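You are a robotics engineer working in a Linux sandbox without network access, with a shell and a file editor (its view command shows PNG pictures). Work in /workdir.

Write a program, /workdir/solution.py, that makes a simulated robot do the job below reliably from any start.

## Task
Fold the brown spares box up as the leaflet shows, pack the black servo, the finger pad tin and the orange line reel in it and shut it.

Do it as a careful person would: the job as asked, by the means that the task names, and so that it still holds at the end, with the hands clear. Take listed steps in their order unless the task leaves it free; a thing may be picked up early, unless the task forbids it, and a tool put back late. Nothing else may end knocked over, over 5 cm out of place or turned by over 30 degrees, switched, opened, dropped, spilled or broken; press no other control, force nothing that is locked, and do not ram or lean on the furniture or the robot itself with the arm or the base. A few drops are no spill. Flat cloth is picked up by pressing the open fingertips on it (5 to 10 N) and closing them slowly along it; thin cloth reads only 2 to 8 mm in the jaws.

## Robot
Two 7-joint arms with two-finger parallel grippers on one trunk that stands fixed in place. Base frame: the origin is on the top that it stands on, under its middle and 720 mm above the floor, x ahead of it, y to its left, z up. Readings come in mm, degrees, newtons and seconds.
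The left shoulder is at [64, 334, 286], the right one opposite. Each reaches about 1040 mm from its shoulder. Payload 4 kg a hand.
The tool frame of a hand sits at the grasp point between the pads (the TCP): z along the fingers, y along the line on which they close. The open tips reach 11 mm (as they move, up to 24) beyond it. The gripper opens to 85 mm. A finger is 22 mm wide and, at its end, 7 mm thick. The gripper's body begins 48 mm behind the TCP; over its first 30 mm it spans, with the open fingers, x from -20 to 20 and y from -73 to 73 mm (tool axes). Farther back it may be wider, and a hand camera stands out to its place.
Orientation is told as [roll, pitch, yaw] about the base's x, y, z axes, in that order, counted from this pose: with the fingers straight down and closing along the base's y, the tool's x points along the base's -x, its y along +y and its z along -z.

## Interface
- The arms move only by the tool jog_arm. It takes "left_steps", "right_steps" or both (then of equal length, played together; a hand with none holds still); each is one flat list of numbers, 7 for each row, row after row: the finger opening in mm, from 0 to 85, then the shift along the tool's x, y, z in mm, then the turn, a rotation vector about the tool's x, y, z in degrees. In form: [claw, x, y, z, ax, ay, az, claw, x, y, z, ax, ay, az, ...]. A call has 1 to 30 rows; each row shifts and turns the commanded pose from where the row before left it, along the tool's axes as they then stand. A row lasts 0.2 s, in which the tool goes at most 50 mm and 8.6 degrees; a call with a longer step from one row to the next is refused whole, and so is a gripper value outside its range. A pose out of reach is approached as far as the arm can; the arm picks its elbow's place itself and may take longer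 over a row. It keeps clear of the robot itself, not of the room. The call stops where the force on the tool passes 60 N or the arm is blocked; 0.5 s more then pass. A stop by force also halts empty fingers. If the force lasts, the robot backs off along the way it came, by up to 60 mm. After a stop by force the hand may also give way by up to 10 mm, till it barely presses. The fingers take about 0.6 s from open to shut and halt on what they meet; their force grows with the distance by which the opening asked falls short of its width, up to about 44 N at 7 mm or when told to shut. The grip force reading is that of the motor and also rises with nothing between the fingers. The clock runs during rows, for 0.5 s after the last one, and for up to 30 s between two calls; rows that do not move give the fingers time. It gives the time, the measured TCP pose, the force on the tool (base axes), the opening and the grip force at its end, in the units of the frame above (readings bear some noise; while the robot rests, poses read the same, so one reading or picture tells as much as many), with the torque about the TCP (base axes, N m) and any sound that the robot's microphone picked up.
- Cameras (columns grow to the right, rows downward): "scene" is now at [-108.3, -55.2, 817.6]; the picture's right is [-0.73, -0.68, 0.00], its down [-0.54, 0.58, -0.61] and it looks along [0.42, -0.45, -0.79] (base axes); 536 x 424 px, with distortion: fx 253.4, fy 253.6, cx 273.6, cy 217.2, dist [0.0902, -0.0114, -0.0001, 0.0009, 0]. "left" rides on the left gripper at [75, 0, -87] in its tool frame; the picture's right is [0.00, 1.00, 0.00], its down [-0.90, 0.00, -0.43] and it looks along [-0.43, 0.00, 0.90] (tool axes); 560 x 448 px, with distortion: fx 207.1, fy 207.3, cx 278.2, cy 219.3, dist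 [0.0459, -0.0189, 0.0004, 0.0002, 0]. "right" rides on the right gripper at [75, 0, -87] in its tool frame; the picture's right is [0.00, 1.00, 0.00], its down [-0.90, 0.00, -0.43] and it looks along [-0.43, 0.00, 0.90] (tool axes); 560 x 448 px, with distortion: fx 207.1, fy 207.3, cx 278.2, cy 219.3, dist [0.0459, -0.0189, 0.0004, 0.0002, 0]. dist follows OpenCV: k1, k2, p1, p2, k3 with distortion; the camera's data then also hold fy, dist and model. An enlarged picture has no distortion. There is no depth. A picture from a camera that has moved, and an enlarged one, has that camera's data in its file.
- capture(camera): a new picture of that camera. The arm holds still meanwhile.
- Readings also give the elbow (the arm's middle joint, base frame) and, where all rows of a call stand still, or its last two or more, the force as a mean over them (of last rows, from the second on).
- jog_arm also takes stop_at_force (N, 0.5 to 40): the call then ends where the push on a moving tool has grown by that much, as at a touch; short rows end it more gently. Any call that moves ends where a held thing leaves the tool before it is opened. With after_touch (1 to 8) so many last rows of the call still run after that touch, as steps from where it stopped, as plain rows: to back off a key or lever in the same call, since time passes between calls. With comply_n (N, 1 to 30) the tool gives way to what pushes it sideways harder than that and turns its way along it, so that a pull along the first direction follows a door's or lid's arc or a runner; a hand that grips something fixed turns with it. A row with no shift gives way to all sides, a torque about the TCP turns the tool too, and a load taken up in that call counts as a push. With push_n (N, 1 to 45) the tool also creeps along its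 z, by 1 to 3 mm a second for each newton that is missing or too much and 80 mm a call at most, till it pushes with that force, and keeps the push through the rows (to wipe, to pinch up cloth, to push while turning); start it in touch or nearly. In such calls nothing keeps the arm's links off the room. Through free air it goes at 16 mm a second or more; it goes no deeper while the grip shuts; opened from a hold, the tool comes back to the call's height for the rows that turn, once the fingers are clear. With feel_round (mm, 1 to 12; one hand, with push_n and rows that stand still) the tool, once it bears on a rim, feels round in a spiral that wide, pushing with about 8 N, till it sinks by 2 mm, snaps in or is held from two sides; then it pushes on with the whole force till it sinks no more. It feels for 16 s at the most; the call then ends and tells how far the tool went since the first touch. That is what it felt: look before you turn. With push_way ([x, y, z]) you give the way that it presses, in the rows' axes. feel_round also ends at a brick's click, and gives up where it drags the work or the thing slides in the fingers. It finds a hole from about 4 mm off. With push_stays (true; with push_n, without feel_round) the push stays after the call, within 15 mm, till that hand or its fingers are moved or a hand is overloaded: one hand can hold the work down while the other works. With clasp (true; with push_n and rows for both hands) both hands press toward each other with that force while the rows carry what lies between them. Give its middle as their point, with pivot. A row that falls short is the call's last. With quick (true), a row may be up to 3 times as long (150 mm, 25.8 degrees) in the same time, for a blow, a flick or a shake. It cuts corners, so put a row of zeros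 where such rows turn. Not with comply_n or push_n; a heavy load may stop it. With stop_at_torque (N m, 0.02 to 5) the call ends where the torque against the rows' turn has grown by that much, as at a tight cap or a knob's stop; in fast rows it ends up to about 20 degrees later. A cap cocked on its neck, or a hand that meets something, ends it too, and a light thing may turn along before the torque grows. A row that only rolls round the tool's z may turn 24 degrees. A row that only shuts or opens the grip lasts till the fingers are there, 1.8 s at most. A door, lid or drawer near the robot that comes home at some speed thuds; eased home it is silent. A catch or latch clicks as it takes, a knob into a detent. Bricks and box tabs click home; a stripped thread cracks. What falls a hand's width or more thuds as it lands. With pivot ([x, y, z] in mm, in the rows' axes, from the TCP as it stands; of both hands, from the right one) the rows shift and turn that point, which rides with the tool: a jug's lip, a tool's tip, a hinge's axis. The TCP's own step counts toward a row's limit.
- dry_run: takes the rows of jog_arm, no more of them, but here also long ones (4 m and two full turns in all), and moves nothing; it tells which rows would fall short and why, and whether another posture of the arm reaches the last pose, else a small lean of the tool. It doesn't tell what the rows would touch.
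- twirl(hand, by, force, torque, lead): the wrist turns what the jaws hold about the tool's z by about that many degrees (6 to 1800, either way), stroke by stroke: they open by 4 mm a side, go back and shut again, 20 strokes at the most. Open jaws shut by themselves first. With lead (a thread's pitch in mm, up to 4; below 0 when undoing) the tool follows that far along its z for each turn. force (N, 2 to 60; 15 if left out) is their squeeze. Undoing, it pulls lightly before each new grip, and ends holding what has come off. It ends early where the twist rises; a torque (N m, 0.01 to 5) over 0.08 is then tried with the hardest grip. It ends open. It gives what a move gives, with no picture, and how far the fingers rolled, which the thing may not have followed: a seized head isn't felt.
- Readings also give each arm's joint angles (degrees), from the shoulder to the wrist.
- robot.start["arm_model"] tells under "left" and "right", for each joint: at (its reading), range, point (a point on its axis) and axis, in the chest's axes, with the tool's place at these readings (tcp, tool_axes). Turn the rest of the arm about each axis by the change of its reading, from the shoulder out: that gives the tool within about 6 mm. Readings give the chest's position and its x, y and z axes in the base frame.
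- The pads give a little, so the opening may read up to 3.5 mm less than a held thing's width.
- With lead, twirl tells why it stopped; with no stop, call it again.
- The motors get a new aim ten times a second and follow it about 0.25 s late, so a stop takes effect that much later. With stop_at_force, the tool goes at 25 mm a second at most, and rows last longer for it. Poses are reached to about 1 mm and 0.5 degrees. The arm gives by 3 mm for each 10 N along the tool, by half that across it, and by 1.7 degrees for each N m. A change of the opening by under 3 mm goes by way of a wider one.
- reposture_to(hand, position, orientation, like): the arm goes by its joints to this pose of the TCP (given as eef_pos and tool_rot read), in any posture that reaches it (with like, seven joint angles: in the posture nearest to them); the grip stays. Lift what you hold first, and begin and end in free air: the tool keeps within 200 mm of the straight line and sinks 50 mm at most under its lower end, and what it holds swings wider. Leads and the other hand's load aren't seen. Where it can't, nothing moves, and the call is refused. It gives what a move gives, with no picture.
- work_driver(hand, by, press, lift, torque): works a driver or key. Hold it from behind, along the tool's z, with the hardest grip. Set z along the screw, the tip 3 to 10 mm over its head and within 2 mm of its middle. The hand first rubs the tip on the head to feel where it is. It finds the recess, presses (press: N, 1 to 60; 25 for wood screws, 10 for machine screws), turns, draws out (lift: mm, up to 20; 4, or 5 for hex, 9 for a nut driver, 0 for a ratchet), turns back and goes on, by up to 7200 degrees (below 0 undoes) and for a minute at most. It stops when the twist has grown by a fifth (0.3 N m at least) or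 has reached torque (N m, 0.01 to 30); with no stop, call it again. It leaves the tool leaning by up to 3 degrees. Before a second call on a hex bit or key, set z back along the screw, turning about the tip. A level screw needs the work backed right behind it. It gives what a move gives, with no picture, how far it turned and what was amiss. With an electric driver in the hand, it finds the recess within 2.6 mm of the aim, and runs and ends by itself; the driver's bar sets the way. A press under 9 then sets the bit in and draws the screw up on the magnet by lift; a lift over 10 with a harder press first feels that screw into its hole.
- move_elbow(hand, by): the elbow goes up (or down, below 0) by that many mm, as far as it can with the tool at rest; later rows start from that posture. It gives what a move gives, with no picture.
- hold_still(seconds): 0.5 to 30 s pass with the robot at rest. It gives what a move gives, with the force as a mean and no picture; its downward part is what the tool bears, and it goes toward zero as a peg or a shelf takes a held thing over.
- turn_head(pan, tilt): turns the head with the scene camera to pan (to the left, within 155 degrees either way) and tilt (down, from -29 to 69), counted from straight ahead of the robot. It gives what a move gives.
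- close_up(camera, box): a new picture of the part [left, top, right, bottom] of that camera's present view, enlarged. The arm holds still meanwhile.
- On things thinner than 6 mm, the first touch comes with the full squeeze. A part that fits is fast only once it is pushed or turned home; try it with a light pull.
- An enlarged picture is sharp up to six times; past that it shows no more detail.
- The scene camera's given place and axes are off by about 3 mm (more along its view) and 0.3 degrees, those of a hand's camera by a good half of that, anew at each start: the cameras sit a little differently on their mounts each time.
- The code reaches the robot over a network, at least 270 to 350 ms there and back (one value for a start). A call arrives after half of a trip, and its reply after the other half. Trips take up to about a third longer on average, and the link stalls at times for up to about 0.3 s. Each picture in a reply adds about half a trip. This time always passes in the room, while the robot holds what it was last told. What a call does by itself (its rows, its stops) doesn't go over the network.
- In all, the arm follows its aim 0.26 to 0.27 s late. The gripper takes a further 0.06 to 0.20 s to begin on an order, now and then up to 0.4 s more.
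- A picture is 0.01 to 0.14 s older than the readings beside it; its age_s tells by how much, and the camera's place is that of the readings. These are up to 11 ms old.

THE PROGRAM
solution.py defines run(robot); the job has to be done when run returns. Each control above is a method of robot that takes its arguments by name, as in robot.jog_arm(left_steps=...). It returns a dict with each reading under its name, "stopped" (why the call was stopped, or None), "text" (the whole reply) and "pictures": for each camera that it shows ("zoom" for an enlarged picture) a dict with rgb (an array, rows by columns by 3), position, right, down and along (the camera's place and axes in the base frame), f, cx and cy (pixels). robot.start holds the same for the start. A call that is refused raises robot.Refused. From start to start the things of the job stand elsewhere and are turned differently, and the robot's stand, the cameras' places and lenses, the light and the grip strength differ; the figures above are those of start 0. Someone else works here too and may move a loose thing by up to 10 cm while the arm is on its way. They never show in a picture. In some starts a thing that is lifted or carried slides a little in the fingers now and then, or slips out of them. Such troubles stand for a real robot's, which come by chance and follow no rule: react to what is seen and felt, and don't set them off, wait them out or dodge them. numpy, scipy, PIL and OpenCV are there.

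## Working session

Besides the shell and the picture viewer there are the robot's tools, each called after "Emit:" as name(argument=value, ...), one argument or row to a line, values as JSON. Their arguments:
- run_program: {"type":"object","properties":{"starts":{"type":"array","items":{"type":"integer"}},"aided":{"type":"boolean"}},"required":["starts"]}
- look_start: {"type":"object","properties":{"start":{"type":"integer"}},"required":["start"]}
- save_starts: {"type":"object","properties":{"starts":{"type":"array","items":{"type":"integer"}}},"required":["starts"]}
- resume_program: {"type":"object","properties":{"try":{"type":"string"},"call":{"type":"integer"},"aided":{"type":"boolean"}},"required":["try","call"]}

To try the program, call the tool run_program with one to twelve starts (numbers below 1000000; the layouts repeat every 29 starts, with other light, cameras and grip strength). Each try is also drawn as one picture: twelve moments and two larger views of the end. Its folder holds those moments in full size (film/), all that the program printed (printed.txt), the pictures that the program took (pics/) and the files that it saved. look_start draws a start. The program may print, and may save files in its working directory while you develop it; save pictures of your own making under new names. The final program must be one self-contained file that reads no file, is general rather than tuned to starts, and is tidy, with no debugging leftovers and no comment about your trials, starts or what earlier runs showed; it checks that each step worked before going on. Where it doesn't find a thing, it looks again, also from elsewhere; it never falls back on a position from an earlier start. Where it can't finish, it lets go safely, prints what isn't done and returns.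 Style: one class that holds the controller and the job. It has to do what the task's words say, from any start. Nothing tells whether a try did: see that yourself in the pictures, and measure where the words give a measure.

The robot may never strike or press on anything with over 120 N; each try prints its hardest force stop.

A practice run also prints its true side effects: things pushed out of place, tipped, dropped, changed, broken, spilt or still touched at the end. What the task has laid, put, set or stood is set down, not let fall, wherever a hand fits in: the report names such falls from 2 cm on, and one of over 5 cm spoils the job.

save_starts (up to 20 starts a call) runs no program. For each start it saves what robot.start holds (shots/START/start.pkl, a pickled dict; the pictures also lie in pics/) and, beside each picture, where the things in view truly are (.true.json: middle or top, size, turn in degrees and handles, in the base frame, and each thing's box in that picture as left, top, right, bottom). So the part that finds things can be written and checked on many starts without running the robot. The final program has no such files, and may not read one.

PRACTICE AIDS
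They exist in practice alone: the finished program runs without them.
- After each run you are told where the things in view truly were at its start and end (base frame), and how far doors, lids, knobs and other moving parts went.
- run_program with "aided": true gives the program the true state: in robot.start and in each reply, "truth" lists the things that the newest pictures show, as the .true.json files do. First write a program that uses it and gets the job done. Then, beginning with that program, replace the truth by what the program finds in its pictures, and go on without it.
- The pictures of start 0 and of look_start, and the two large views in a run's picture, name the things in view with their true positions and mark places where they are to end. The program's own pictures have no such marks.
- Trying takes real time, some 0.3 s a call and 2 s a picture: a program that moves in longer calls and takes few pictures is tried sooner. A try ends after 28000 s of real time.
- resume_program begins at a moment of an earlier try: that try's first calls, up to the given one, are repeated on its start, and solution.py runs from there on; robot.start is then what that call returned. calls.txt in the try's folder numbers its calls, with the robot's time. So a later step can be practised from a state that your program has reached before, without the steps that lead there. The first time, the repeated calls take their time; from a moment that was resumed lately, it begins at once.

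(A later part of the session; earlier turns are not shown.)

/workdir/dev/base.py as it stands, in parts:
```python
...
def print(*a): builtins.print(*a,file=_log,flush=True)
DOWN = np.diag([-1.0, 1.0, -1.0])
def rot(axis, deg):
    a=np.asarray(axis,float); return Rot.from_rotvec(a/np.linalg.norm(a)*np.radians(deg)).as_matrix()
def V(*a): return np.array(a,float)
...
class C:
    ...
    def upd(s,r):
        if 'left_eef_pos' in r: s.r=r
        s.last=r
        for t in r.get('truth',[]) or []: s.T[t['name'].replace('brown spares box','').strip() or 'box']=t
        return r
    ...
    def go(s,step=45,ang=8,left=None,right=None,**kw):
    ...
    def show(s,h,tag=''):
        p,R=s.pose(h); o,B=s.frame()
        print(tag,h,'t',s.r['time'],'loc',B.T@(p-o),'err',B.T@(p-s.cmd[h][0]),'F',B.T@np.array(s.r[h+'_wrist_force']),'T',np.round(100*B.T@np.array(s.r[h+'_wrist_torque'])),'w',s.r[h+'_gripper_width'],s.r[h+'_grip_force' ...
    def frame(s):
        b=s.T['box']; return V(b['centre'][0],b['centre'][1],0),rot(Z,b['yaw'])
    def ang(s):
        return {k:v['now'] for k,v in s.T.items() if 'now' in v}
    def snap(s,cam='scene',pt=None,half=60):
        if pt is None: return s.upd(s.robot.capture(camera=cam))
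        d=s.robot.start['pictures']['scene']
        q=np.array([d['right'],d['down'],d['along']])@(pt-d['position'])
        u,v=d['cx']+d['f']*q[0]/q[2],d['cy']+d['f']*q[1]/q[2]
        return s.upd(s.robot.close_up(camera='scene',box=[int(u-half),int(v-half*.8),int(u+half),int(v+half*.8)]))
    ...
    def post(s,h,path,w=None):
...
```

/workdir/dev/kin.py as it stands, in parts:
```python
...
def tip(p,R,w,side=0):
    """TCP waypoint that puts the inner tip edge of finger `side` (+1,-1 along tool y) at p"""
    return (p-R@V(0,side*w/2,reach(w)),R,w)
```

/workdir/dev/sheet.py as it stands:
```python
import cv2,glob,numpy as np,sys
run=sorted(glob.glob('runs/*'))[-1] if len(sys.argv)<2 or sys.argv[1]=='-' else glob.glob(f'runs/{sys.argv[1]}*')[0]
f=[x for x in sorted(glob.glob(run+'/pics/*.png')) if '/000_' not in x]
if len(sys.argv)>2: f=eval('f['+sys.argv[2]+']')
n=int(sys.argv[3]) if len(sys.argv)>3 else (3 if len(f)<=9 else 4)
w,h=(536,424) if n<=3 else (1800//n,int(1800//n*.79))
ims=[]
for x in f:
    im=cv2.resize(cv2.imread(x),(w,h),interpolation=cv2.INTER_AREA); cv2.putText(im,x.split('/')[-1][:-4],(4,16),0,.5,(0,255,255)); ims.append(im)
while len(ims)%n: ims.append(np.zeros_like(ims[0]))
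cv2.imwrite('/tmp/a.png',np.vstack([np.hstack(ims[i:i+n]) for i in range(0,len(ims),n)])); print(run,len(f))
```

```bash
cd /workdir; cat > dev/e2.py <<'E'
def run(robot):
    c=C(robot); t0=time.time()
    o,B=c.frame(); W=lambda x,y,z:o+B@V(x,y,z)
    h='right'
    def still(tag,n=2):
        c.go(**{h:[(*c.cmd[h],c.w[h])]*n}); c.show(h,tag)
    RR=B@rot(X,4)@DOWN
    RL=B@rot(X,-10)@rot(Z,-90)@DOWN
    c.go(left=[(*c.cmd['left'],0)])
    c.post('left',[(W(111,60,200),RL),(W(111,60,20),RL)])
    c.post('right',[(W(111,-130,200),RR),(W(111,-130,20),RR),(W(111,-60,50),RR)])
    c.go(left=[(W(111,60,45),RL,0)]); c.go(left=[(W(111,60,21),RL,0)],step=4); c.show('left')
    w=80;push=3.5
    def arc(a): t=np.radians(a); return tip(W(111,-93.3-(59.7-push)*np.cos(t),(59.7-push)*np.sin(t)+.5),RR,w,-1)
    c.go(right=[tip(W(111,-158,20),RR,w,-1)]*3);c.go(right=[tip(W(111,-158,.5),RR,w,-1),arc(0)],step=3); still('push')
    a0=0
    for lim in (5,10,20,30,40,50):
        c.go(right=[arc(a) for a in np.arange(a0+1,lim+.1,1)]); still(lim); a0=lim
        if c.ang()['right front ear']<lim-12: break
    c.snap(pt=W(100,-100,0),half=50)
    p,R=c.cmd[h]
    c.go(right=[(p+B@V(0,-30,0),R,w)],step=3); still('free')
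    c.upd(robot.hold_still(seconds=5)); c.show(h,'later')
    if c.ang()['right front ear']<10: return
    a=np.radians(c.ang()['right front ear'])
    c.go(right=[tip(W(111,-165,3),RR,w,-1)],step=10)
    RR=B@rot(X,30)@DOWN
    c.go(right=[tip(W(111,-165,8),RR,w,-1)],step=10)
    for y,z in ((-135,10),(-120,14),(-108,20),(-97,25),(-85,25),(-75,25),(-65,20)):
        c.go(right=[tip(W(111,y,z),RR,w,-1)],step=4); still('held')
        c.go(right=[tip(W(111,y-35,z),RR,w,-1)],step=8); c.show(h,'  free')
    c.upd(robot.hold_still(seconds=20)); c.show(h,'later')
    c.snap(pt=W(100,-100,0),half=50)
    print(time.time()-t0)
E
cat dev/base.py dev/kin.py dev/e2.py > solution.py
```

```text
(no output)
```

Emit:
run_program(
  starts=[16],
  aided=true,
)

```text
start 16: the program ran to its end; ended at 133 s after 49 calls; force stops 0; side effects: kit box right side is still touched; picture: runs/015_start16/film.png
truly, at the start (base frame, mm): brown spares box middle [200.0, 107.0, 2.0], turned -9.0 degrees; black servo middle [229.0, -231.0, 10.0], turned -113.0 degrees; brown spares box inside top [200.0, 108.0, 3.0], turned -9.0 degrees; finger pad tin middle [404.0, -256.0, 10.0], turned 76.0 degrees; orange line reel middle [218.0, -333.0, 10.0], turned -145.0 degrees; leaflet middle [510.0, 97.0, 133.0], turned -86.0 degrees; brown spares box right side middle [315.0, 88.0, 2.0], turned to 0.0 degrees (shut 90.0, open 0.0); brown spares box right front ear middle [295.0, -33.0, 2.0], turned to -0.0 degrees (shut 90.0, open 0.0); brown spares box right back ear middle [334.0, 208.0, 2.0], turned to 0.0 degrees (shut 90.0, open 0.0)
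truly, at the end (base frame, mm): brown spares box middle [200.0, 107.0, 2.0], turned -9.0 degrees; black servo middle [229.0, -231.0, 10.0], turned -113.0 degrees; brown spares box inside top [200.0, 109.0, 3.0], turned -9.0 degrees; finger pad tin middle [404.0, -256.0, 10.0], turned 76.0 degrees; orange line reel middle [218.0, -333.0, 10.0], turned -145.0 degrees; brown spares box right front ear middle [299.0, -7.0, 31.0], turned to 82.6 degrees (shut 90.0, open 0.0); brown spares box right side middle [315.0, 89.0, 1.0], turned to -0.0 degrees (shut 90.0, open 0.0); brown spares box right back ear middle [334.0, 208.0, 2.0], turned to 0.3 degrees (shut 90.0, open 0.0); brown spares box front wall middle [181.0, -13.0, 2.0], turned to -0.0 degrees (shut 90.0, open 0.0); brown spares box back wall middle [219.0, 227.0, 2.0], turned to 0.1 degrees (shut 90.0, open 0.0); brown spares box wall top middle [176.0, -40.0, 2.0], turned to -0.0 degrees (shut 90.0, open 0.0); brown spares box inner wall middle [172.0, -67.0, 2.0], turned to -0.0 degrees (shut 90.0, open 0.0); brown spares box right lid wing middle [343.0, 328.0, 2.0], turned to 0.0 degrees (shut 90.0, open 0.0); leaflet middle [510.0, 97.0, 133.0], turned -86.0 degrees; brown spares box lid middle [238.0, 341.0, 2.0], turned to -0.1 degrees (shut 90.0, open 0.0); brown spares box left back ear middle [105.0, 245.0, 2.0], turned to 0.0 degrees (shut 90.0, open 0.0)
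truly, parts that move: brown spares box right side turns from 90 (shut) to 0 (open) degrees: 0 at the start, 0 to 0 on the way, -0 at the end; brown spares box right front ear turns from 90 (shut) to 0 (open) degrees: -0 at the start, -0 to 151.4 on the way, 82.6 at the end; brown spares box right back ear turns from 90 (shut) to 0 (open) degrees: 0 at the start, 0 to 0.3 on the way, 0.3 at the end; brown spares box back wall turns from 90 (shut) to 0 (open) degrees: -0 at the start, -0 to 0.1 on the way, 0.1 at the end; brown spares box right lid wing turns from 90 (shut) to 0 (open) degrees: 0 at the start, 0 to 0 on the way, 0 at the end; brown spares box lid turns from 90 (shut) to 0 (open) degrees: 0 at the start, -0.1 to 0 on the way, -0.1 at the end; brown spares box front wall turns from 90 (shut) to 0 (open) degrees: -0 at the start, -0 to -0 on the way, -0 at the end; brown spares box left back ear turns from 90 (shut) to 0 (open) degrees: 0 at the start, 0 to 0 on the way, 0 at the end
```

```bash
cd /workdir; cat $(ls -d runs/* | tail -1)/log.txt
```

```text
post left [-123.5   -9.7 -139.9  121.   159.4  -52.    95. ] margin 10.38999109565964 elbow 630.1572885640724
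posted left t 11.7 loc [111.1  59.9 199.6] err [ 0.1 -0.1 -0.4] F [-1.  -0.3 -0.6] T [ 3. -2.  3.] w 0.0 21.8 {} [200.0, 107.0, 2.0] -9.0 0
post right [   1.8   27.9  -67.   111.3 -150.3  -56.5  -90.8] margin 21.33248067817083 elbow 585.1632553625524
posted right t 20.4 loc [ 111.2 -129.7  200.5] err [0.2 0.3 0.5] F [-0.6 -0.4  0.3] T [-4.  1. -2.] w 85.0 0.0 {} [200.0, 107.0, 2.0] -9.0 0
 left t 24.3 loc [112.4  59.9  27.7] err [ 1.4 -0.1  6.7] F [-1.1  0.3 17.6] T [14.  0.  0.] w 0.0 19.2 {} [200.0, 107.0, 2.0] -9.0 0
push right t 30.4 loc [ 111.5 -113.3   15.7] err [ 0.5 -2.7 -0.6] F [ 0.4 -5.4  2.6] T [-19.   2.   2.] w 81.6 3.6 {} [200.0, 107.0, 2.0] -9.0 0
5 right t 33.5 loc [ 111.5 -113.2   19.6] err [ 0.5 -2.9 -1.6] F [ 0.9 -5.4  0.6] T [-5. -1.  5.] w 81.3 2.3 {'right front ear': 4} [200.0, 107.0, 2.0] -9.0 0
10 right t 36.7 loc [ 111.4 -112.3   25.5] err [ 0.4 -2.7 -0.5] F [ 1.2 -5.2  0. ] T [-11.   3.   3.] w 81.1 2.7 {'right front ear': 9} [200.0, 107.0, 2.0] -9.0 0
20 right t 40.8 loc [ 111.  -110.    34.3] err [-0.  -2.9 -1.2] F [ 1.1 -4.6  0.4] T [-9. -2.  5.] w 81.1 3.1 {'right front ear': 18} [200.0, 107.0, 2.0] -9.0 0
30 right t 44.9 loc [ 111.2 -105.9   43.5] err [ 0.2 -2.9 -0.9] F [-1.2 -5.   1.3] T [-12.  -2.  -2.] w 81.1 3.5 {'right front ear': 28} [200.0, 107.0, 2.0] -9.0 0
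40 right t 49.0 loc [111.  -99.8  52.2] err [-0.  -2.4 -0.2] F [ 0.4 -4.2  2.3] T [-17.   0.  -2.] w 81.1 3.5 {'right front ear': 38} [200.0, 107.0, 2.0] -9.0 0
50 right t 53.1 loc [111.1 -92.4  59.8] err [ 0.1 -1.9  0.5] F [-0.4 -4.7  5. ] T [-24.   1.   5.] w 81.7 4.3 {'right front ear': 48} [200.0, 107.0, 2.0] -9.0 0
free right t 57.7 loc [ 110.8 -120.9   59. ] err [-0.2 -0.4 -0.3] F [-0.1 -0.6  0.7] T [ 1. -1. -1.] w 80.2 0.0 {'right front ear': 22} [200.0, 107.0, 2.0] -9.0 0
later right t 63.6 loc [ 110.8 -120.9   59.1] err [-0.2 -0.4 -0.2] F [ 0.1 -0.1  0.1] T [-2. -3.  1.] w 80.2 0.1 {'right front ear': 22} [200.0, 107.0, 2.0] -9.0 0
held right t 71.5 loc [ 111.  -107.1   41. ] err [ 0.  -0.2 -0.3] F [ 0.1  0.2 -0.5] T [-2. -0. -2.] w 80.2 0.1 {'right front ear': 29} [200.0, 107.0, 2.0] -9.0 0
  free right t 73.4 loc [ 110.4 -142.4   41.8] err [-0.6 -0.5  0.5] F [ 0.6 -0.3 -0.9] T [ 3. -1. -1.] w 80.2 0.0 {'right front ear': 24} [200.0, 107.0, 2.0] -9.0 0
held right t 78.1 loc [111.1 -91.5  44. ] err [ 0.1  0.4 -1.3] F [-0.  -0.4  0.2] T [4. 2. 0.] w 80.0 0.6 {'right front ear': 44} [200.0, 107.0, 2.0] -9.0 0
  free right t 79.9 loc [ 110.7 -126.8   43.5] err [-0.3  0.  -1.8] F [ 0.3  0.2 -0.3] T [2. 2. 1.] w 80.0 0.1 {'right front ear': 24} [200.0, 107.0, 2.0] -9.0 0
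held right t 84.5 loc [110.7 -80.7  51.3] err [-0.3 -0.8  0. ] F [-0.   0.9 -0.3] T [-1. -2.  0.] w 80.0 0.2 {'right front ear': 57} [200.0, 107.0, 2.0] -9.0 0
  free right t 86.3 loc [ 111.4 -114.8   50.8] err [ 0.4  0.1 -0.5] F [ 0.5  0.6 -1.5] T [ 2. -1.  5.] w 80.0 0.1 {'right front ear': 28} [200.0, 107.0, 2.0] -9.0 0
held right t 90.8 loc [110.  -69.6  54.3] err [-1.  -0.8 -2. ] F [ 0.  -1.9  0.6] T [-4.  0. -4.] w 80.3 0.8 {'right front ear': 80} [200.0, 107.0, 2.0] -9.0 0
  free right t 92.7 loc [ 110.7 -103.9   54.2] err [-0.3 -0.  -2.1] F [ 0.6 -0.2 -0.2] T [-3.  2.  1.] w 80.0 0.1 {'right front ear': 41} [200.0, 107.0, 2.0] -9.0 0
held right t 97.2 loc [111.1 -57.2  53.7] err [ 0.1 -0.4 -2.6] F [-0.9 -0.7  0.1] T [-3.  1.  0.] w 80.4 0.5 {'right front ear': 111} [200.0, 107.0, 2.0] -9.0 0
  free right t 99.0 loc [110.8 -92.9  54.1] err [-0.2 -1.1 -2.2] F [ 0.8 -0.1 -0.4] T [-2.  1. -3.] w 80.1 0.0 {'right front ear': 58} [200.0, 107.0, 2.0] -9.0 0
held right t 103.6 loc [110.3 -48.   52.6] err [-0.7 -1.2 -3.7] F [-0.9 -0.8  0.4] T [-5.  1.  2.] w 80.0 0.9 {'right front ear': 131} [200.0, 107.0, 2.0] -9.0 0
  free right t 105.4 loc [111.7 -83.4  52.7] err [ 0.7 -1.6 -3.6] F [ 0.1 -0.1  0.8] T [ 1.  2. -1.] w 79.9 0.0 {'right front ear': 70} [200.0, 107.0, 2.0] -9.0 0
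held right t 109.9 loc [110.6 -38.4  49. ] err [-0.4 -1.5 -2.3] F [0.2 0.1 1.2] T [-1.  5.  0.] w 80.1 0.1 {'right front ear': 151} [200.0, 107.0, 2.0] -9.0 0
  free right t 111.8 loc [111.  -73.4  48.8] err [-0.  -1.6 -2.5] F [ 0.  -0.1 -0.7] T [-2.  1.  0.] w 80.1 0.0 {'right front ear': 83} [200.0, 107.0, 2.0] -9.0 0
later right t 132.6 loc [110.8 -73.4  48.6] err [-0.2 -1.5 -2.7] F [-0.4  0.3 -0.1] T [-1. -1.  0.] w 80.1 0.1 {'right front ear': 83} [200.0, 107.0, 2.0] -9.0 0
177.04377508163452
```

```bash
cd /workdir
cat > dev/e4.py <<'E'
def run(robot):
    c=C(robot); t0=time.time()
    o,B=c.frame(); W=lambda x,y,z:o+B@V(x,y,z)
    for n,dst in (('black servo',V(330,-470,0)),('orange line reel',V(420,-400,0)),('finger pad tin',V(480,-300,0))):
        t=c.T[n]; p=V(*t['centre'][:2],0); R=rot(Z,(t['yaw']+90)%180-90 if 'servo' in n else 0)@DOWN
        L=rot(Y,-20) if np.hypot(p[0]-64,p[1]+334)<260 else np.eye(3)
        R=L.T@R
        c.post('right',[(p+V(0,0,150),R),(p+V(0,0,25),R),(dst+V(0,0,25),R)])
        robot.close_up(camera='right',box=[220,170,340,290])
        c.go(right=[(p+V(0,0,60),R,80)]); c.go(right=[(p+V(0,0,27),R,80)],step=10); c.go(right=[(p+V(0,0,27),R,0)]*2); c.show('right',n)
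        c.go(right=[(p+V(0,0,70),R,0),(dst+V(0,0,70),R,0)],step=30); c.go(right=[(dst+V(0,0,27),R,0)],step=10); c.go(right=[(dst+V(0,0,27),R,80)]*2+[(dst+V(0,0,120),R,80)])
    R=B@rot(Z,90)@DOWN
    c.go(right=[(*c.cmd['right'],0)])
    c.post('right',[(W(0,0,200),R),(W(0,0,20),R),(V(220,-30,20),R)])
    c.go(right=[(W(0,0,45),R,0)]); c.go(right=[(W(0,0,25),R,0)],step=4); c.snap(); c.show('right')
    c.go(right=[(V(210,40,25),R,0)],step=10); c.show('right')
    c.go(right=[(V(220,-30,25),R,0)],step=10); c.show('right')
    c.go(right=[(V(220,-30,200),R,85)])
    Rc=rot(Y,90+25.5)@DOWN
    for pos in (V(300,-200,150),):
        c.post('right',[(pos,rot(Z,-25)@Rc)])
        robot.capture(camera='right')
        robot.close_up(camera='right',box=[180,100,380,260])
    c.post('right',[(V(330,-200,200),DOWN)])
    c.snap()
E
cat dev/base.py dev/kin.py dev/e4.py > solution.py
```

```text
(no output)
```

Emit:
run_program(
  starts=[16],
  aided=true,
)

```text
start 16: the program crashed; ended at 69 s after 33 calls; force stops 0; side effects: none; picture: runs/016_start16/film.png
truly, at the start (base frame, mm): brown spares box middle [200.0, 107.0, 2.0], turned -9.0 degrees; black servo middle [229.0, -231.0, 10.0], turned -113.0 degrees; brown spares box inside top [200.0, 108.0, 3.0], turned -9.0 degrees; finger pad tin middle [404.0, -256.0, 10.0], turned 76.0 degrees; orange line reel middle [218.0, -333.0, 10.0], turned -145.0 degrees; leaflet middle [510.0, 97.0, 133.0], turned -86.0 degrees; brown spares box right side middle [315.0, 88.0, 2.0], turned to 0.0 degrees (shut 90.0, open 0.0); brown spares box right front ear middle [295.0, -33.0, 2.0], turned to -0.0 degrees (shut 90.0, open 0.0); brown spares box right back ear middle [334.0, 208.0, 2.0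], turned to 0.0 degrees (shut 90.0, open 0.0)
truly, at the end (base frame, mm): brown spares box middle [211.0, 46.0, 2.0], turned -8.0 degrees; black servo middle [324.0, -469.0, 10.0], turned -114.0 degrees; brown spares box inside top [211.0, 47.0, 3.0], turned -8.0 degrees; finger pad tin middle [480.0, -299.0, 10.0], turned 76.0 degrees; orange line reel middle [419.0, -401.0, 10.0], turned -145.0 degrees; brown spares box front wall middle [194.0, -74.0, 2.0], turned to 0.0 degrees (shut 90.0, open 0.0); brown spares box wall top middle [190.0, -102.0, 2.0], turned to -0.0 degrees (shut 90.0, open 0.0); brown spares box inner wall middle [187.0, -129.0, 2.0], turned to -0.0 degrees (shut 90.0, open 0.0); brown spares box right front ear middle [309.0, -91.0, 2.0], turned to 0.0 degrees (shut 90.0, open 0.0); brown spares box right side middle [326.0, 30.0, 2.0], turned to 0.1 degrees (shut 90.0, open 0.0); brown spares box left front ear middle [79.0, -60.0, 2.0], turned to 0.0 degrees (shut 90.0, open 0.0); brown spares box left side middle [96.0, 62.0, 2.0], turned to 0.0 degrees (shut 90.0, open 0.0); leaflet middle [510.0, 97.0, 133.0], turned -86.0 degrees; brown spares box back wall middle [228.0, 166.0, 2.0], turned to -0.0 degrees (shut 90.0, open 0.0); brown spares box right back ear middle [342.0, 149.0, 2.0], turned to 0.0 degrees (shut 90.0, open 0.0); brown spares box left back ear middle [113.0, 181.0, 2.0], turned to 0.0 degrees (shut 90.0, open 0.0)
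truly, parts that move: brown spares box right side turns from 90 (shut) to 0 (open) degrees: 0 at the start, 0 to 0.1 on the way, 0.1 at the end; brown spares box right front ear turns from 90 (shut) to 0 (open) degrees: -0 at the start, -0 to -0 on the way, 0 at the end; brown spares box right back ear turns from 90 (shut) to 0 (open) degrees: 0 at the start, 0 to 0 on the way, 0 at the end; brown spares box inner wall turns from 90 (shut) to 0 (open) degrees: 0 at the start, 0 to 0 on the way, -0 at the end; brown spares box wall top turns from 90 (shut) to 0 (open) degrees: -0 at the start, -0 to -0 on the way, -0 at the end; brown spares box front wall turns from 90 (shut) to 0 (open) degrees: -0 at the start, -0 to -0 on the way, 0 at the end; brown spares box left side turns from 90 (shut) to 0 (open) degrees: 0 at the start, 0 to 0 on the way, 0 at the end; brown spares box back wall turns from 90 (shut) to 0 (open) degrees: -0 at the start, -0 to -0 on the way, -0 at the end
Traceback (most recent call last):
  File "solution.py", line 137, in run
    c.post('right',[(pos,rot(Z,-25)@Rc)])
    ~~~~~~^^^^^^^^^^^^^^^^^^^^^^^^^^^^^^^
  File "solution.py", line 81, in post
    s.upd(s.robot.reposture_to(hand=h,position=list(path[0][0]),orientation=list(Rot.from_matrix(path[0][1]@DOWN).as_euler('xyz',degrees=True)),like=list(np.degrees(q0[i]))))
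          ~~~~~~~~~~~~~~~~~~~~^^^^^^^^^^^^^^^^^^^^^^^^^^^^^^^^^^^^^^^^^^^^^^^^^^^^^^^^^^^^^^^^^^^^^^^^^^^^^^^^^^^^^^^^^^^^^^^^^^^^^^^^^^^^^^^^^^^^^^^^^^^^^^^^^^^^^^^^^^^^^^^
Refused: it found no way there; nothing moved
```

```bash
cd /workdir; cut -c1-210 $(ls -d runs/* | tail -1)/log.txt; rm /tmp/a.png; python3 dev/sheet.py - : 3
```

```text
post right [  31.6   14.4   14.5  129.4  -11.2   56.4 -122.2] margin 8.950576670392014 elbow 598.2862839847191
posted right t 2.9 loc [  81.3 -328.8  150. ] err [-0.2  0.5  0. ] F [-0.2 -0.  -0.2] T [-2. -0. -1.] w 85.0 0.0 {} [200.0, 107.0, 2.0] -9.0 0
black servo right t 8.7 loc [  85.2 -329.    30. ] err [3.7 0.3 3. ] F [ 3.6 -0.8 13.2] T [ -7. -26.   0.] w 42.6 28.3 {} [200.0, 107.0, 2.0] -9.0 0
post right [  27.3   12.2   33.1  134.4   -5.4   55.4 -169.7] margin 3.460008225949525 elbow 564.3982408866774
posted right t 21.9 loc [  86.8 -431.7  149.3] err [ 0.2  0.  -0.7] F [ 0.1  0.7 -0.1] T [-2. -2.  1.] w 80.6 0.0 {} [200.0, 107.0, 2.0] -9.0 0
orange line reel right t 27.5 loc [  86.6 -432.4   27. ] err [-0.  -0.6  0. ] F [0.1 0.2 0.5] T [ 1. -1. -1.] w 48.7 28.7 {} [200.0, 107.0, 2.0] -9.0 0
post right [  60.8   31.    69.2  119.   -36.    54.9 -152. ] margin 19.265127652964967 elbow 558.7223620827833
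posted right t 38.1 loc [ 258.  -326.3  149.6] err [-0.3  0.4 -0.4] F [-0.4  1.2 -1.1] T [ 1.  1. -1.] w 81.1 0.0 {} [200.0, 107.0, 2.0] -9.0 0
finger pad tin right t 45.5 loc [ 258.8 -325.8   28.9] err [0.5 0.8 1.9] F [ 0.1 -0.5  2.9] T [-4.  3.  0.] w 48.5 28.8 {} [200.0, 107.0, 2.0] -9.0 0
post right [ 101.7   30.7   45.4   94.5  -23.7   64.9 -149.1] margin 17.433296606610313 elbow 571.6327652177295
posted right t 57.1 loc [ -0.1   0.7 200.2] err [-0.1  0.7  0.2] F [ 0.   0.  -0.5] T [ 1.  2. -1.] w 0.1 21.4 {} [200.0, 107.0, 2.0] -9.0 0
 right t 60.6 loc [-0.4  0.7 26.9] err [-0.4  0.7  1.9] F [-0.1 -1.   2.7] T [-0.  1.  0.] w 0.1 18.9 {} [200.0, 107.0, 2.0] -9.0 0
 right t 63.3 loc [ 12.1 -40.5  26.8] err [0.6 0.2 1.8] F [-0.9  2.9  4.9] T [ 4.  2. -1.] w 0.1 19.0 {} [205.0, 82.0, 2.0] -9.0 0
 right t 65.8 loc [ 19.8 -73.8  26.8] err [0.3 0.2 1.8] F [-0.5  1.4  4.3] T [ 1.  0. -1.] w 0.1 19.1 {} [211.0, 46.0, 2.0] -8.0 0
post right [ -25.9   98.9  -47.9   80.2  167.4 -111.3  -51.6] margin 5.663682641167938 elbow 225.80924008891685
runs/016_start16 4
```

View /tmp/a.png

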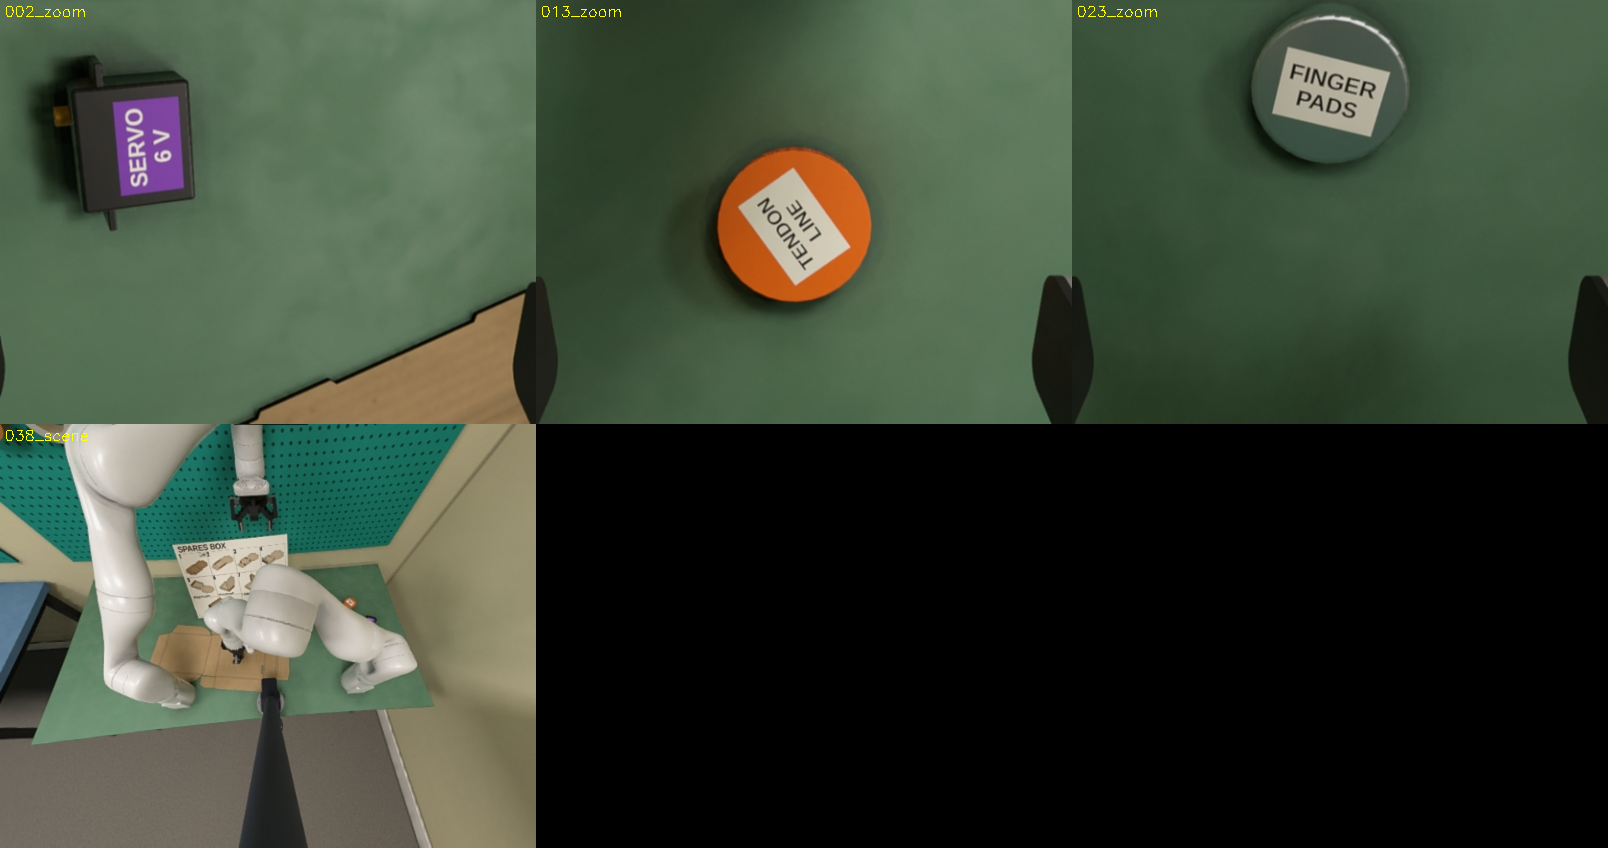

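```bash
cd /workdir; ls; ls dev runs; cat dev/base.py; cat dev/kin.py
```

```text
dev
pics
runs
shots
solution.py
start0
dev:
base.py
e1.py
e2.py
e3.py
e4.py
kin.py
ortho.py
sheet.py

runs:
003_start5
004_start8
005_start16
006_start16
007_start16
008_start16
009_start17
010_start17
011_start16
012_start16
013_start16
014_start16
015_start16
016_start16
import numpy as np, cv2, json, time, pickle
from scipy.spatial.transform import Rotation as Rot
np.set_printoptions(precision=1, suppress=True, linewidth=200)
import builtins
_log=open('log.txt','w')
def print(*a): builtins.print(*a,file=_log,flush=True)
DOWN = np.diag([-1.0, 1.0, -1.0])
def rot(axis, deg):
    a=np.asarray(axis,float); return Rot.from_rotvec(a/np.linalg.norm(a)*np.radians(deg)).as_matrix()
def V(*a): return np.array(a,float)
X,Y,Z=np.eye(3)
class C:
    def __init__(s, robot):
        s.robot=robot; s.r=robot.start; s.cmd={}; s.w={}
        for h in ('left','right'):
            s.cmd[h]=s.pose(h); s.w[h]=min(85,max(0,s.r[h+'_gripper_width']))
        s.T={}; s.upd(s.r); s.arms()
    def upd(s,r):
        if 'left_eef_pos' in r: s.r=r
        s.last=r
        for t in r.get('truth',[]) or []: s.T[t['name'].replace('brown spares box','').strip() or 'box']=t
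        return r
    def pose(s,h):
        return np.array(s.r[h+'_eef_pos'],float), Rot.from_euler('xyz',s.r[h+'_tool_rot'],degrees=True).as_matrix()@DOWN
    def rows(s,h,way,step=45,ang=8):
        p,R=s.cmd[h]; out=[]
        for wp in way:
            q,Q,w=wp[:3]
            rv=Rot.from_matrix(R.T@Q).as_rotvec()
            n=max(1,int(np.ceil(np.linalg.norm(q-p)/step-1e-6)),int(np.ceil(np.degrees(np.linalg.norm(rv))/ang-1e-6)))
            d=(q-p)/n; dR=Rot.from_rotvec(rv/n).as_matrix()
            for i in range(n):
                out.append((w,R.T@d,np.degrees(rv/n),p+d,R@dR)); p=p+d; R=R@dR
        return out
    def go(s,step=45,ang=8,left=None,right=None,**kw):
        rows={h:s.rows(h,w,step,ang) for h,w in (('left',left),('right',right)) if w}
        n=max(len(v) for v in rows.values())
        for h,v in rows.items():
            while len(v)<n: v.append((v[-1][0],np.zeros(3),np.zeros(3),v[-1][3],v[-1][4]))
        for i in range(0,n,30):
            a={h+'_steps':[float(x) for r in v[i:i+30] for x in (r[0],*r[1],*r[2])] for h,v in rows.items()}
            s.upd(s.robot.jog_arm(**a,**kw))
            for h,v in rows.items():
                l=v[i:i+30][-1]; s.cmd[h]=(l[3],l[4]); s.w[h]=l[0]
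            if s.r['stopped']:
                print('STOPPED',s.r['stopped'][:70])
                for h in rows: s.cmd[h]=s.pose(h)
                break
            bad=[h for h in rows if np.linalg.norm(s.pose(h)[0]-s.cmd[h][0])>12]
            if bad:
                print('SHORT',bad,[s.pose(h)[0]-s.cmd[h][0] for h in bad],s.r['text'][-300:])
                for h in bad: s.cmd[h]=s.pose(h)
                break
        return s.r
    def show(s,h,tag=''):
        p,R=s.pose(h); o,B=s.frame()
        print(tag,h,'t',s.r['time'],'loc',B.T@(p-o),'err',B.T@(p-s.cmd[h][0]),'F',B.T@np.array(s.r[h+'_wrist_force']),'T',np.round(100*B.T@np.array(s.r[h+'_wrist_torque'])),'w',s.r[h+'_gripper_width'],s.r[h+'_grip_force'],{k:round(v) for k,v in s.ang().items() if abs(v)>.6},s.T['box']['centre'],s.T['box']['yaw'],s.T['box']['tilt'])
    def frame(s):
        b=s.T['box']; return V(b['centre'][0],b['centre'][1],0),rot(Z,b['yaw'])
    def ang(s):
        return {k:v['now'] for k,v in s.T.items() if 'now' in v}
    def snap(s,cam='scene',pt=None,half=60):
        if pt is None: return s.upd(s.robot.capture(camera=cam))
        d=s.robot.start['pictures']['scene']
        q=np.array([d['right'],d['down'],d['along']])@(pt-d['position'])
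        u,v=d['cx']+d['f']*q[0]/q[2],d['cy']+d['f']*q[1]/q[2]
        return s.upd(s.robot.close_up(camera='scene',box=[int(u-half),int(v-half*.8),int(u+half),int(v+half*.8)]))
    def touch(s,h,d,f=4,step=4):
        p,R=s.cmd[h]
        s.go(**{h:[(p+d,R,s.w[h])]},step=step,stop_at_force=f)
        return s.r['stopped']
    def arms(s):
        s.arm={h:Arm(s.robot.start['arm_model'][h] if 'arm_model' in s.robot.start else ARM[h],V(0,0,285.8)) for h in ('left','right')}
    def post(s,h,path,w=None):
        a=s.arm[h]; q,P=a.sols(*path[0][:2],n=300); q0=q.copy(); m=np.minimum(a.margin(q),25); ez=P[:,3,2]
        for wp in path[1:]:
            q,ok,P=a.ik(q,*wp[:2]); m=np.minimum(m,np.where(ok,a.margin(q),-99)); ez=np.minimum(ez,P[:,3,2])
        cur=np.radians(s.r[h+'_joint angles'])
        sc=m+ez/20-np.abs(q0-cur).max(1)*3
        i=np.argmax(sc); print('post',h,np.degrees(q0[i]),'margin',m[i],'elbow',ez[i])
        s.upd(s.robot.reposture_to(hand=h,position=list(path[0][0]),orientation=list(Rot.from_matrix(path[0][1]@DOWN).as_euler('xyz',degrees=True)),like=list(np.degrees(q0[i]))))
        s.cmd[h]=path[0][:2]; s.show(h,'posted')
ARM={'left': {'at': [48.31, 24.25, -0.51, 79.38, 0.21, 76.37, 131.17], 'range': [[-175.0, 175.0], [-126.0, 126.0], [-175.0, 175.0], [2.0, 145.0], [-175.0, 175.0], [-117.0, 117.0], [-175.0, 175.0]], 'point': [[60.0, 330.0, -128.3], [64.0, 333.6, 0.0], [126.2, 273.3, 191.9], [178.9, 204.6, 383.7], [307.5, 47.9, 334.6], [375.1, -29.7, 309.7], [375.0, -29.8, 142.2]], 'axis': [[0.0, 0.0, -1.0], [0.7467, 0.6651, 0.0], [0.2732, -0.3067, 0.9118], [0.7521, 0.6591, -0.0036], [0.6399, -0.7315, -0.2356], [0.7527, 0.6584, -0.0001], [0.0, -0.0001, -1.0]], 'slides': [False, False, False, False, False, False, False], 'tcp': [375.0, -29.9, 0.2], 'tool_axes':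 [[-1.0, -0.0001, 0.0], [-0.0001, 1.0, -0.0001], [0.0, -0.0001, -1.0]]}, 'right': {'at': [-54.48, 26.48, 26.07, 86.01, -12.01, 70.3, -97.77], 'range': [[-175.0, 175.0], [-126.0, 126.0], [-175.0, 175.0], [2.0, 145.0], [-175.0, 175.0], [-117.0, 117.0], [-175.0, 175.0]], 'point': [[60.0, -330.0, -128.3], [55.6, -333.1, 0.0], [104.9, -413.2, 188.4], [165.5, -488.2, 375.4], [198.2, -681.4, 303.9], [211.8, -780.1, 268.2], [212.0, -780.1, 100.7]], 'axis': [[0.0, 0.0, 1.0], [0.8139, 0.581, 0.0], [-0.259, 0.3628, -0.8951], [0.9596, 0.2017, -0.1959], [-0.1272, 0.9328, 0.3371], [0.9908, 0.1351, 0.0], [0.0, 0.0, 1.0]], 'slides': [False, False, False, False, False, False, False], 'tcp': [212.0, -780.1, -41.3], 'tool_axes': [[-1.0, 0.0001, 0.0], [0.0001, 1.0, 0.0], [0.0, 0.0, -1.0]]}}
class Arm:
    def __init__(s, m, chest):
        s.at=np.radians(m['at']); s.lo,s.hi=np.radians(m['range']).T
        s.pt=np.array(m['point'])+chest; s.ax=np.array(m['axis']); s.ax/=np.linalg.norm(s.ax,axis=1)[:,None]
        s.tcp=np.array(m['tcp'])+chest; s.R=Rot.from_matrix(np.array(m['tool_axes']).T).as_matrix()
        s.K=np.array([np.cross(np.eye(3),a) for a in s.ax]); s.K2=s.K@s.K
    def fk(s,q):
        d=q-s.at; n=len(q); R=np.broadcast_to(np.eye(3),(n,3,3)); t=np.zeros((n,3)); P=np.empty((n,7,3)); A=np.empty((n,7,3))
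        for i in range(7):
            P[:,i]=R@s.pt[i]+t; A[:,i]=R@s.ax[i]
            R=R@(np.eye(3)+np.sin(d[:,i])[:,None,None]*s.K[i]+(1-np.cos(d[:,i]))[:,None,None]*s.K2[i])
            t=P[:,i]-R@s.pt[i]
        return R@s.tcp+t,R@s.R,P,A
    def ik(s,q,p,R,it=25):
        q=q.copy()
        for k in range(it):
            x,Q,P,A=s.fk(q)
            e=np.concatenate([(p-x)/300,Rot.from_matrix(R@Q.transpose(0,2,1)).as_rotvec()],1)
            if np.abs(e).max()<1e-4: break
            J=np.concatenate([np.cross(A,x[:,None]-P)/300,A],2)
            dq=(J@np.linalg.solve(J.transpose(0,2,1)@J+1e-3*np.eye(6),e[...,None]))[...,0]
            q+=dq/np.maximum(1,np.abs(dq).max(1,keepdims=True)/0.5)
        return q,np.abs(e).max(1)<2e-3,P
    def margin(s,q): return np.degrees(np.minimum(q-s.lo,s.hi-q)).min(-1)
    def sols(s,p,R,n=150):
        q=np.random.default_rng(0).uniform(s.lo,s.hi,(n,7))
        q,ok,P=s.ik(q,p,R,40); q=(q+np.pi)%(2*np.pi)-np.pi
        ok&=s.margin(q)>0
        return q[ok],P[ok]
def reach(w): return 11+np.sqrt(57.5**2-(37-(85-w)/2)**2)-44
def tip(p,R,w,side=0):
    """TCP waypoint that puts the inner tip edge of finger `side` (+1,-1 along tool y) at p"""
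    return (p-R@V(0,side*w/2,reach(w)),R,w)
```

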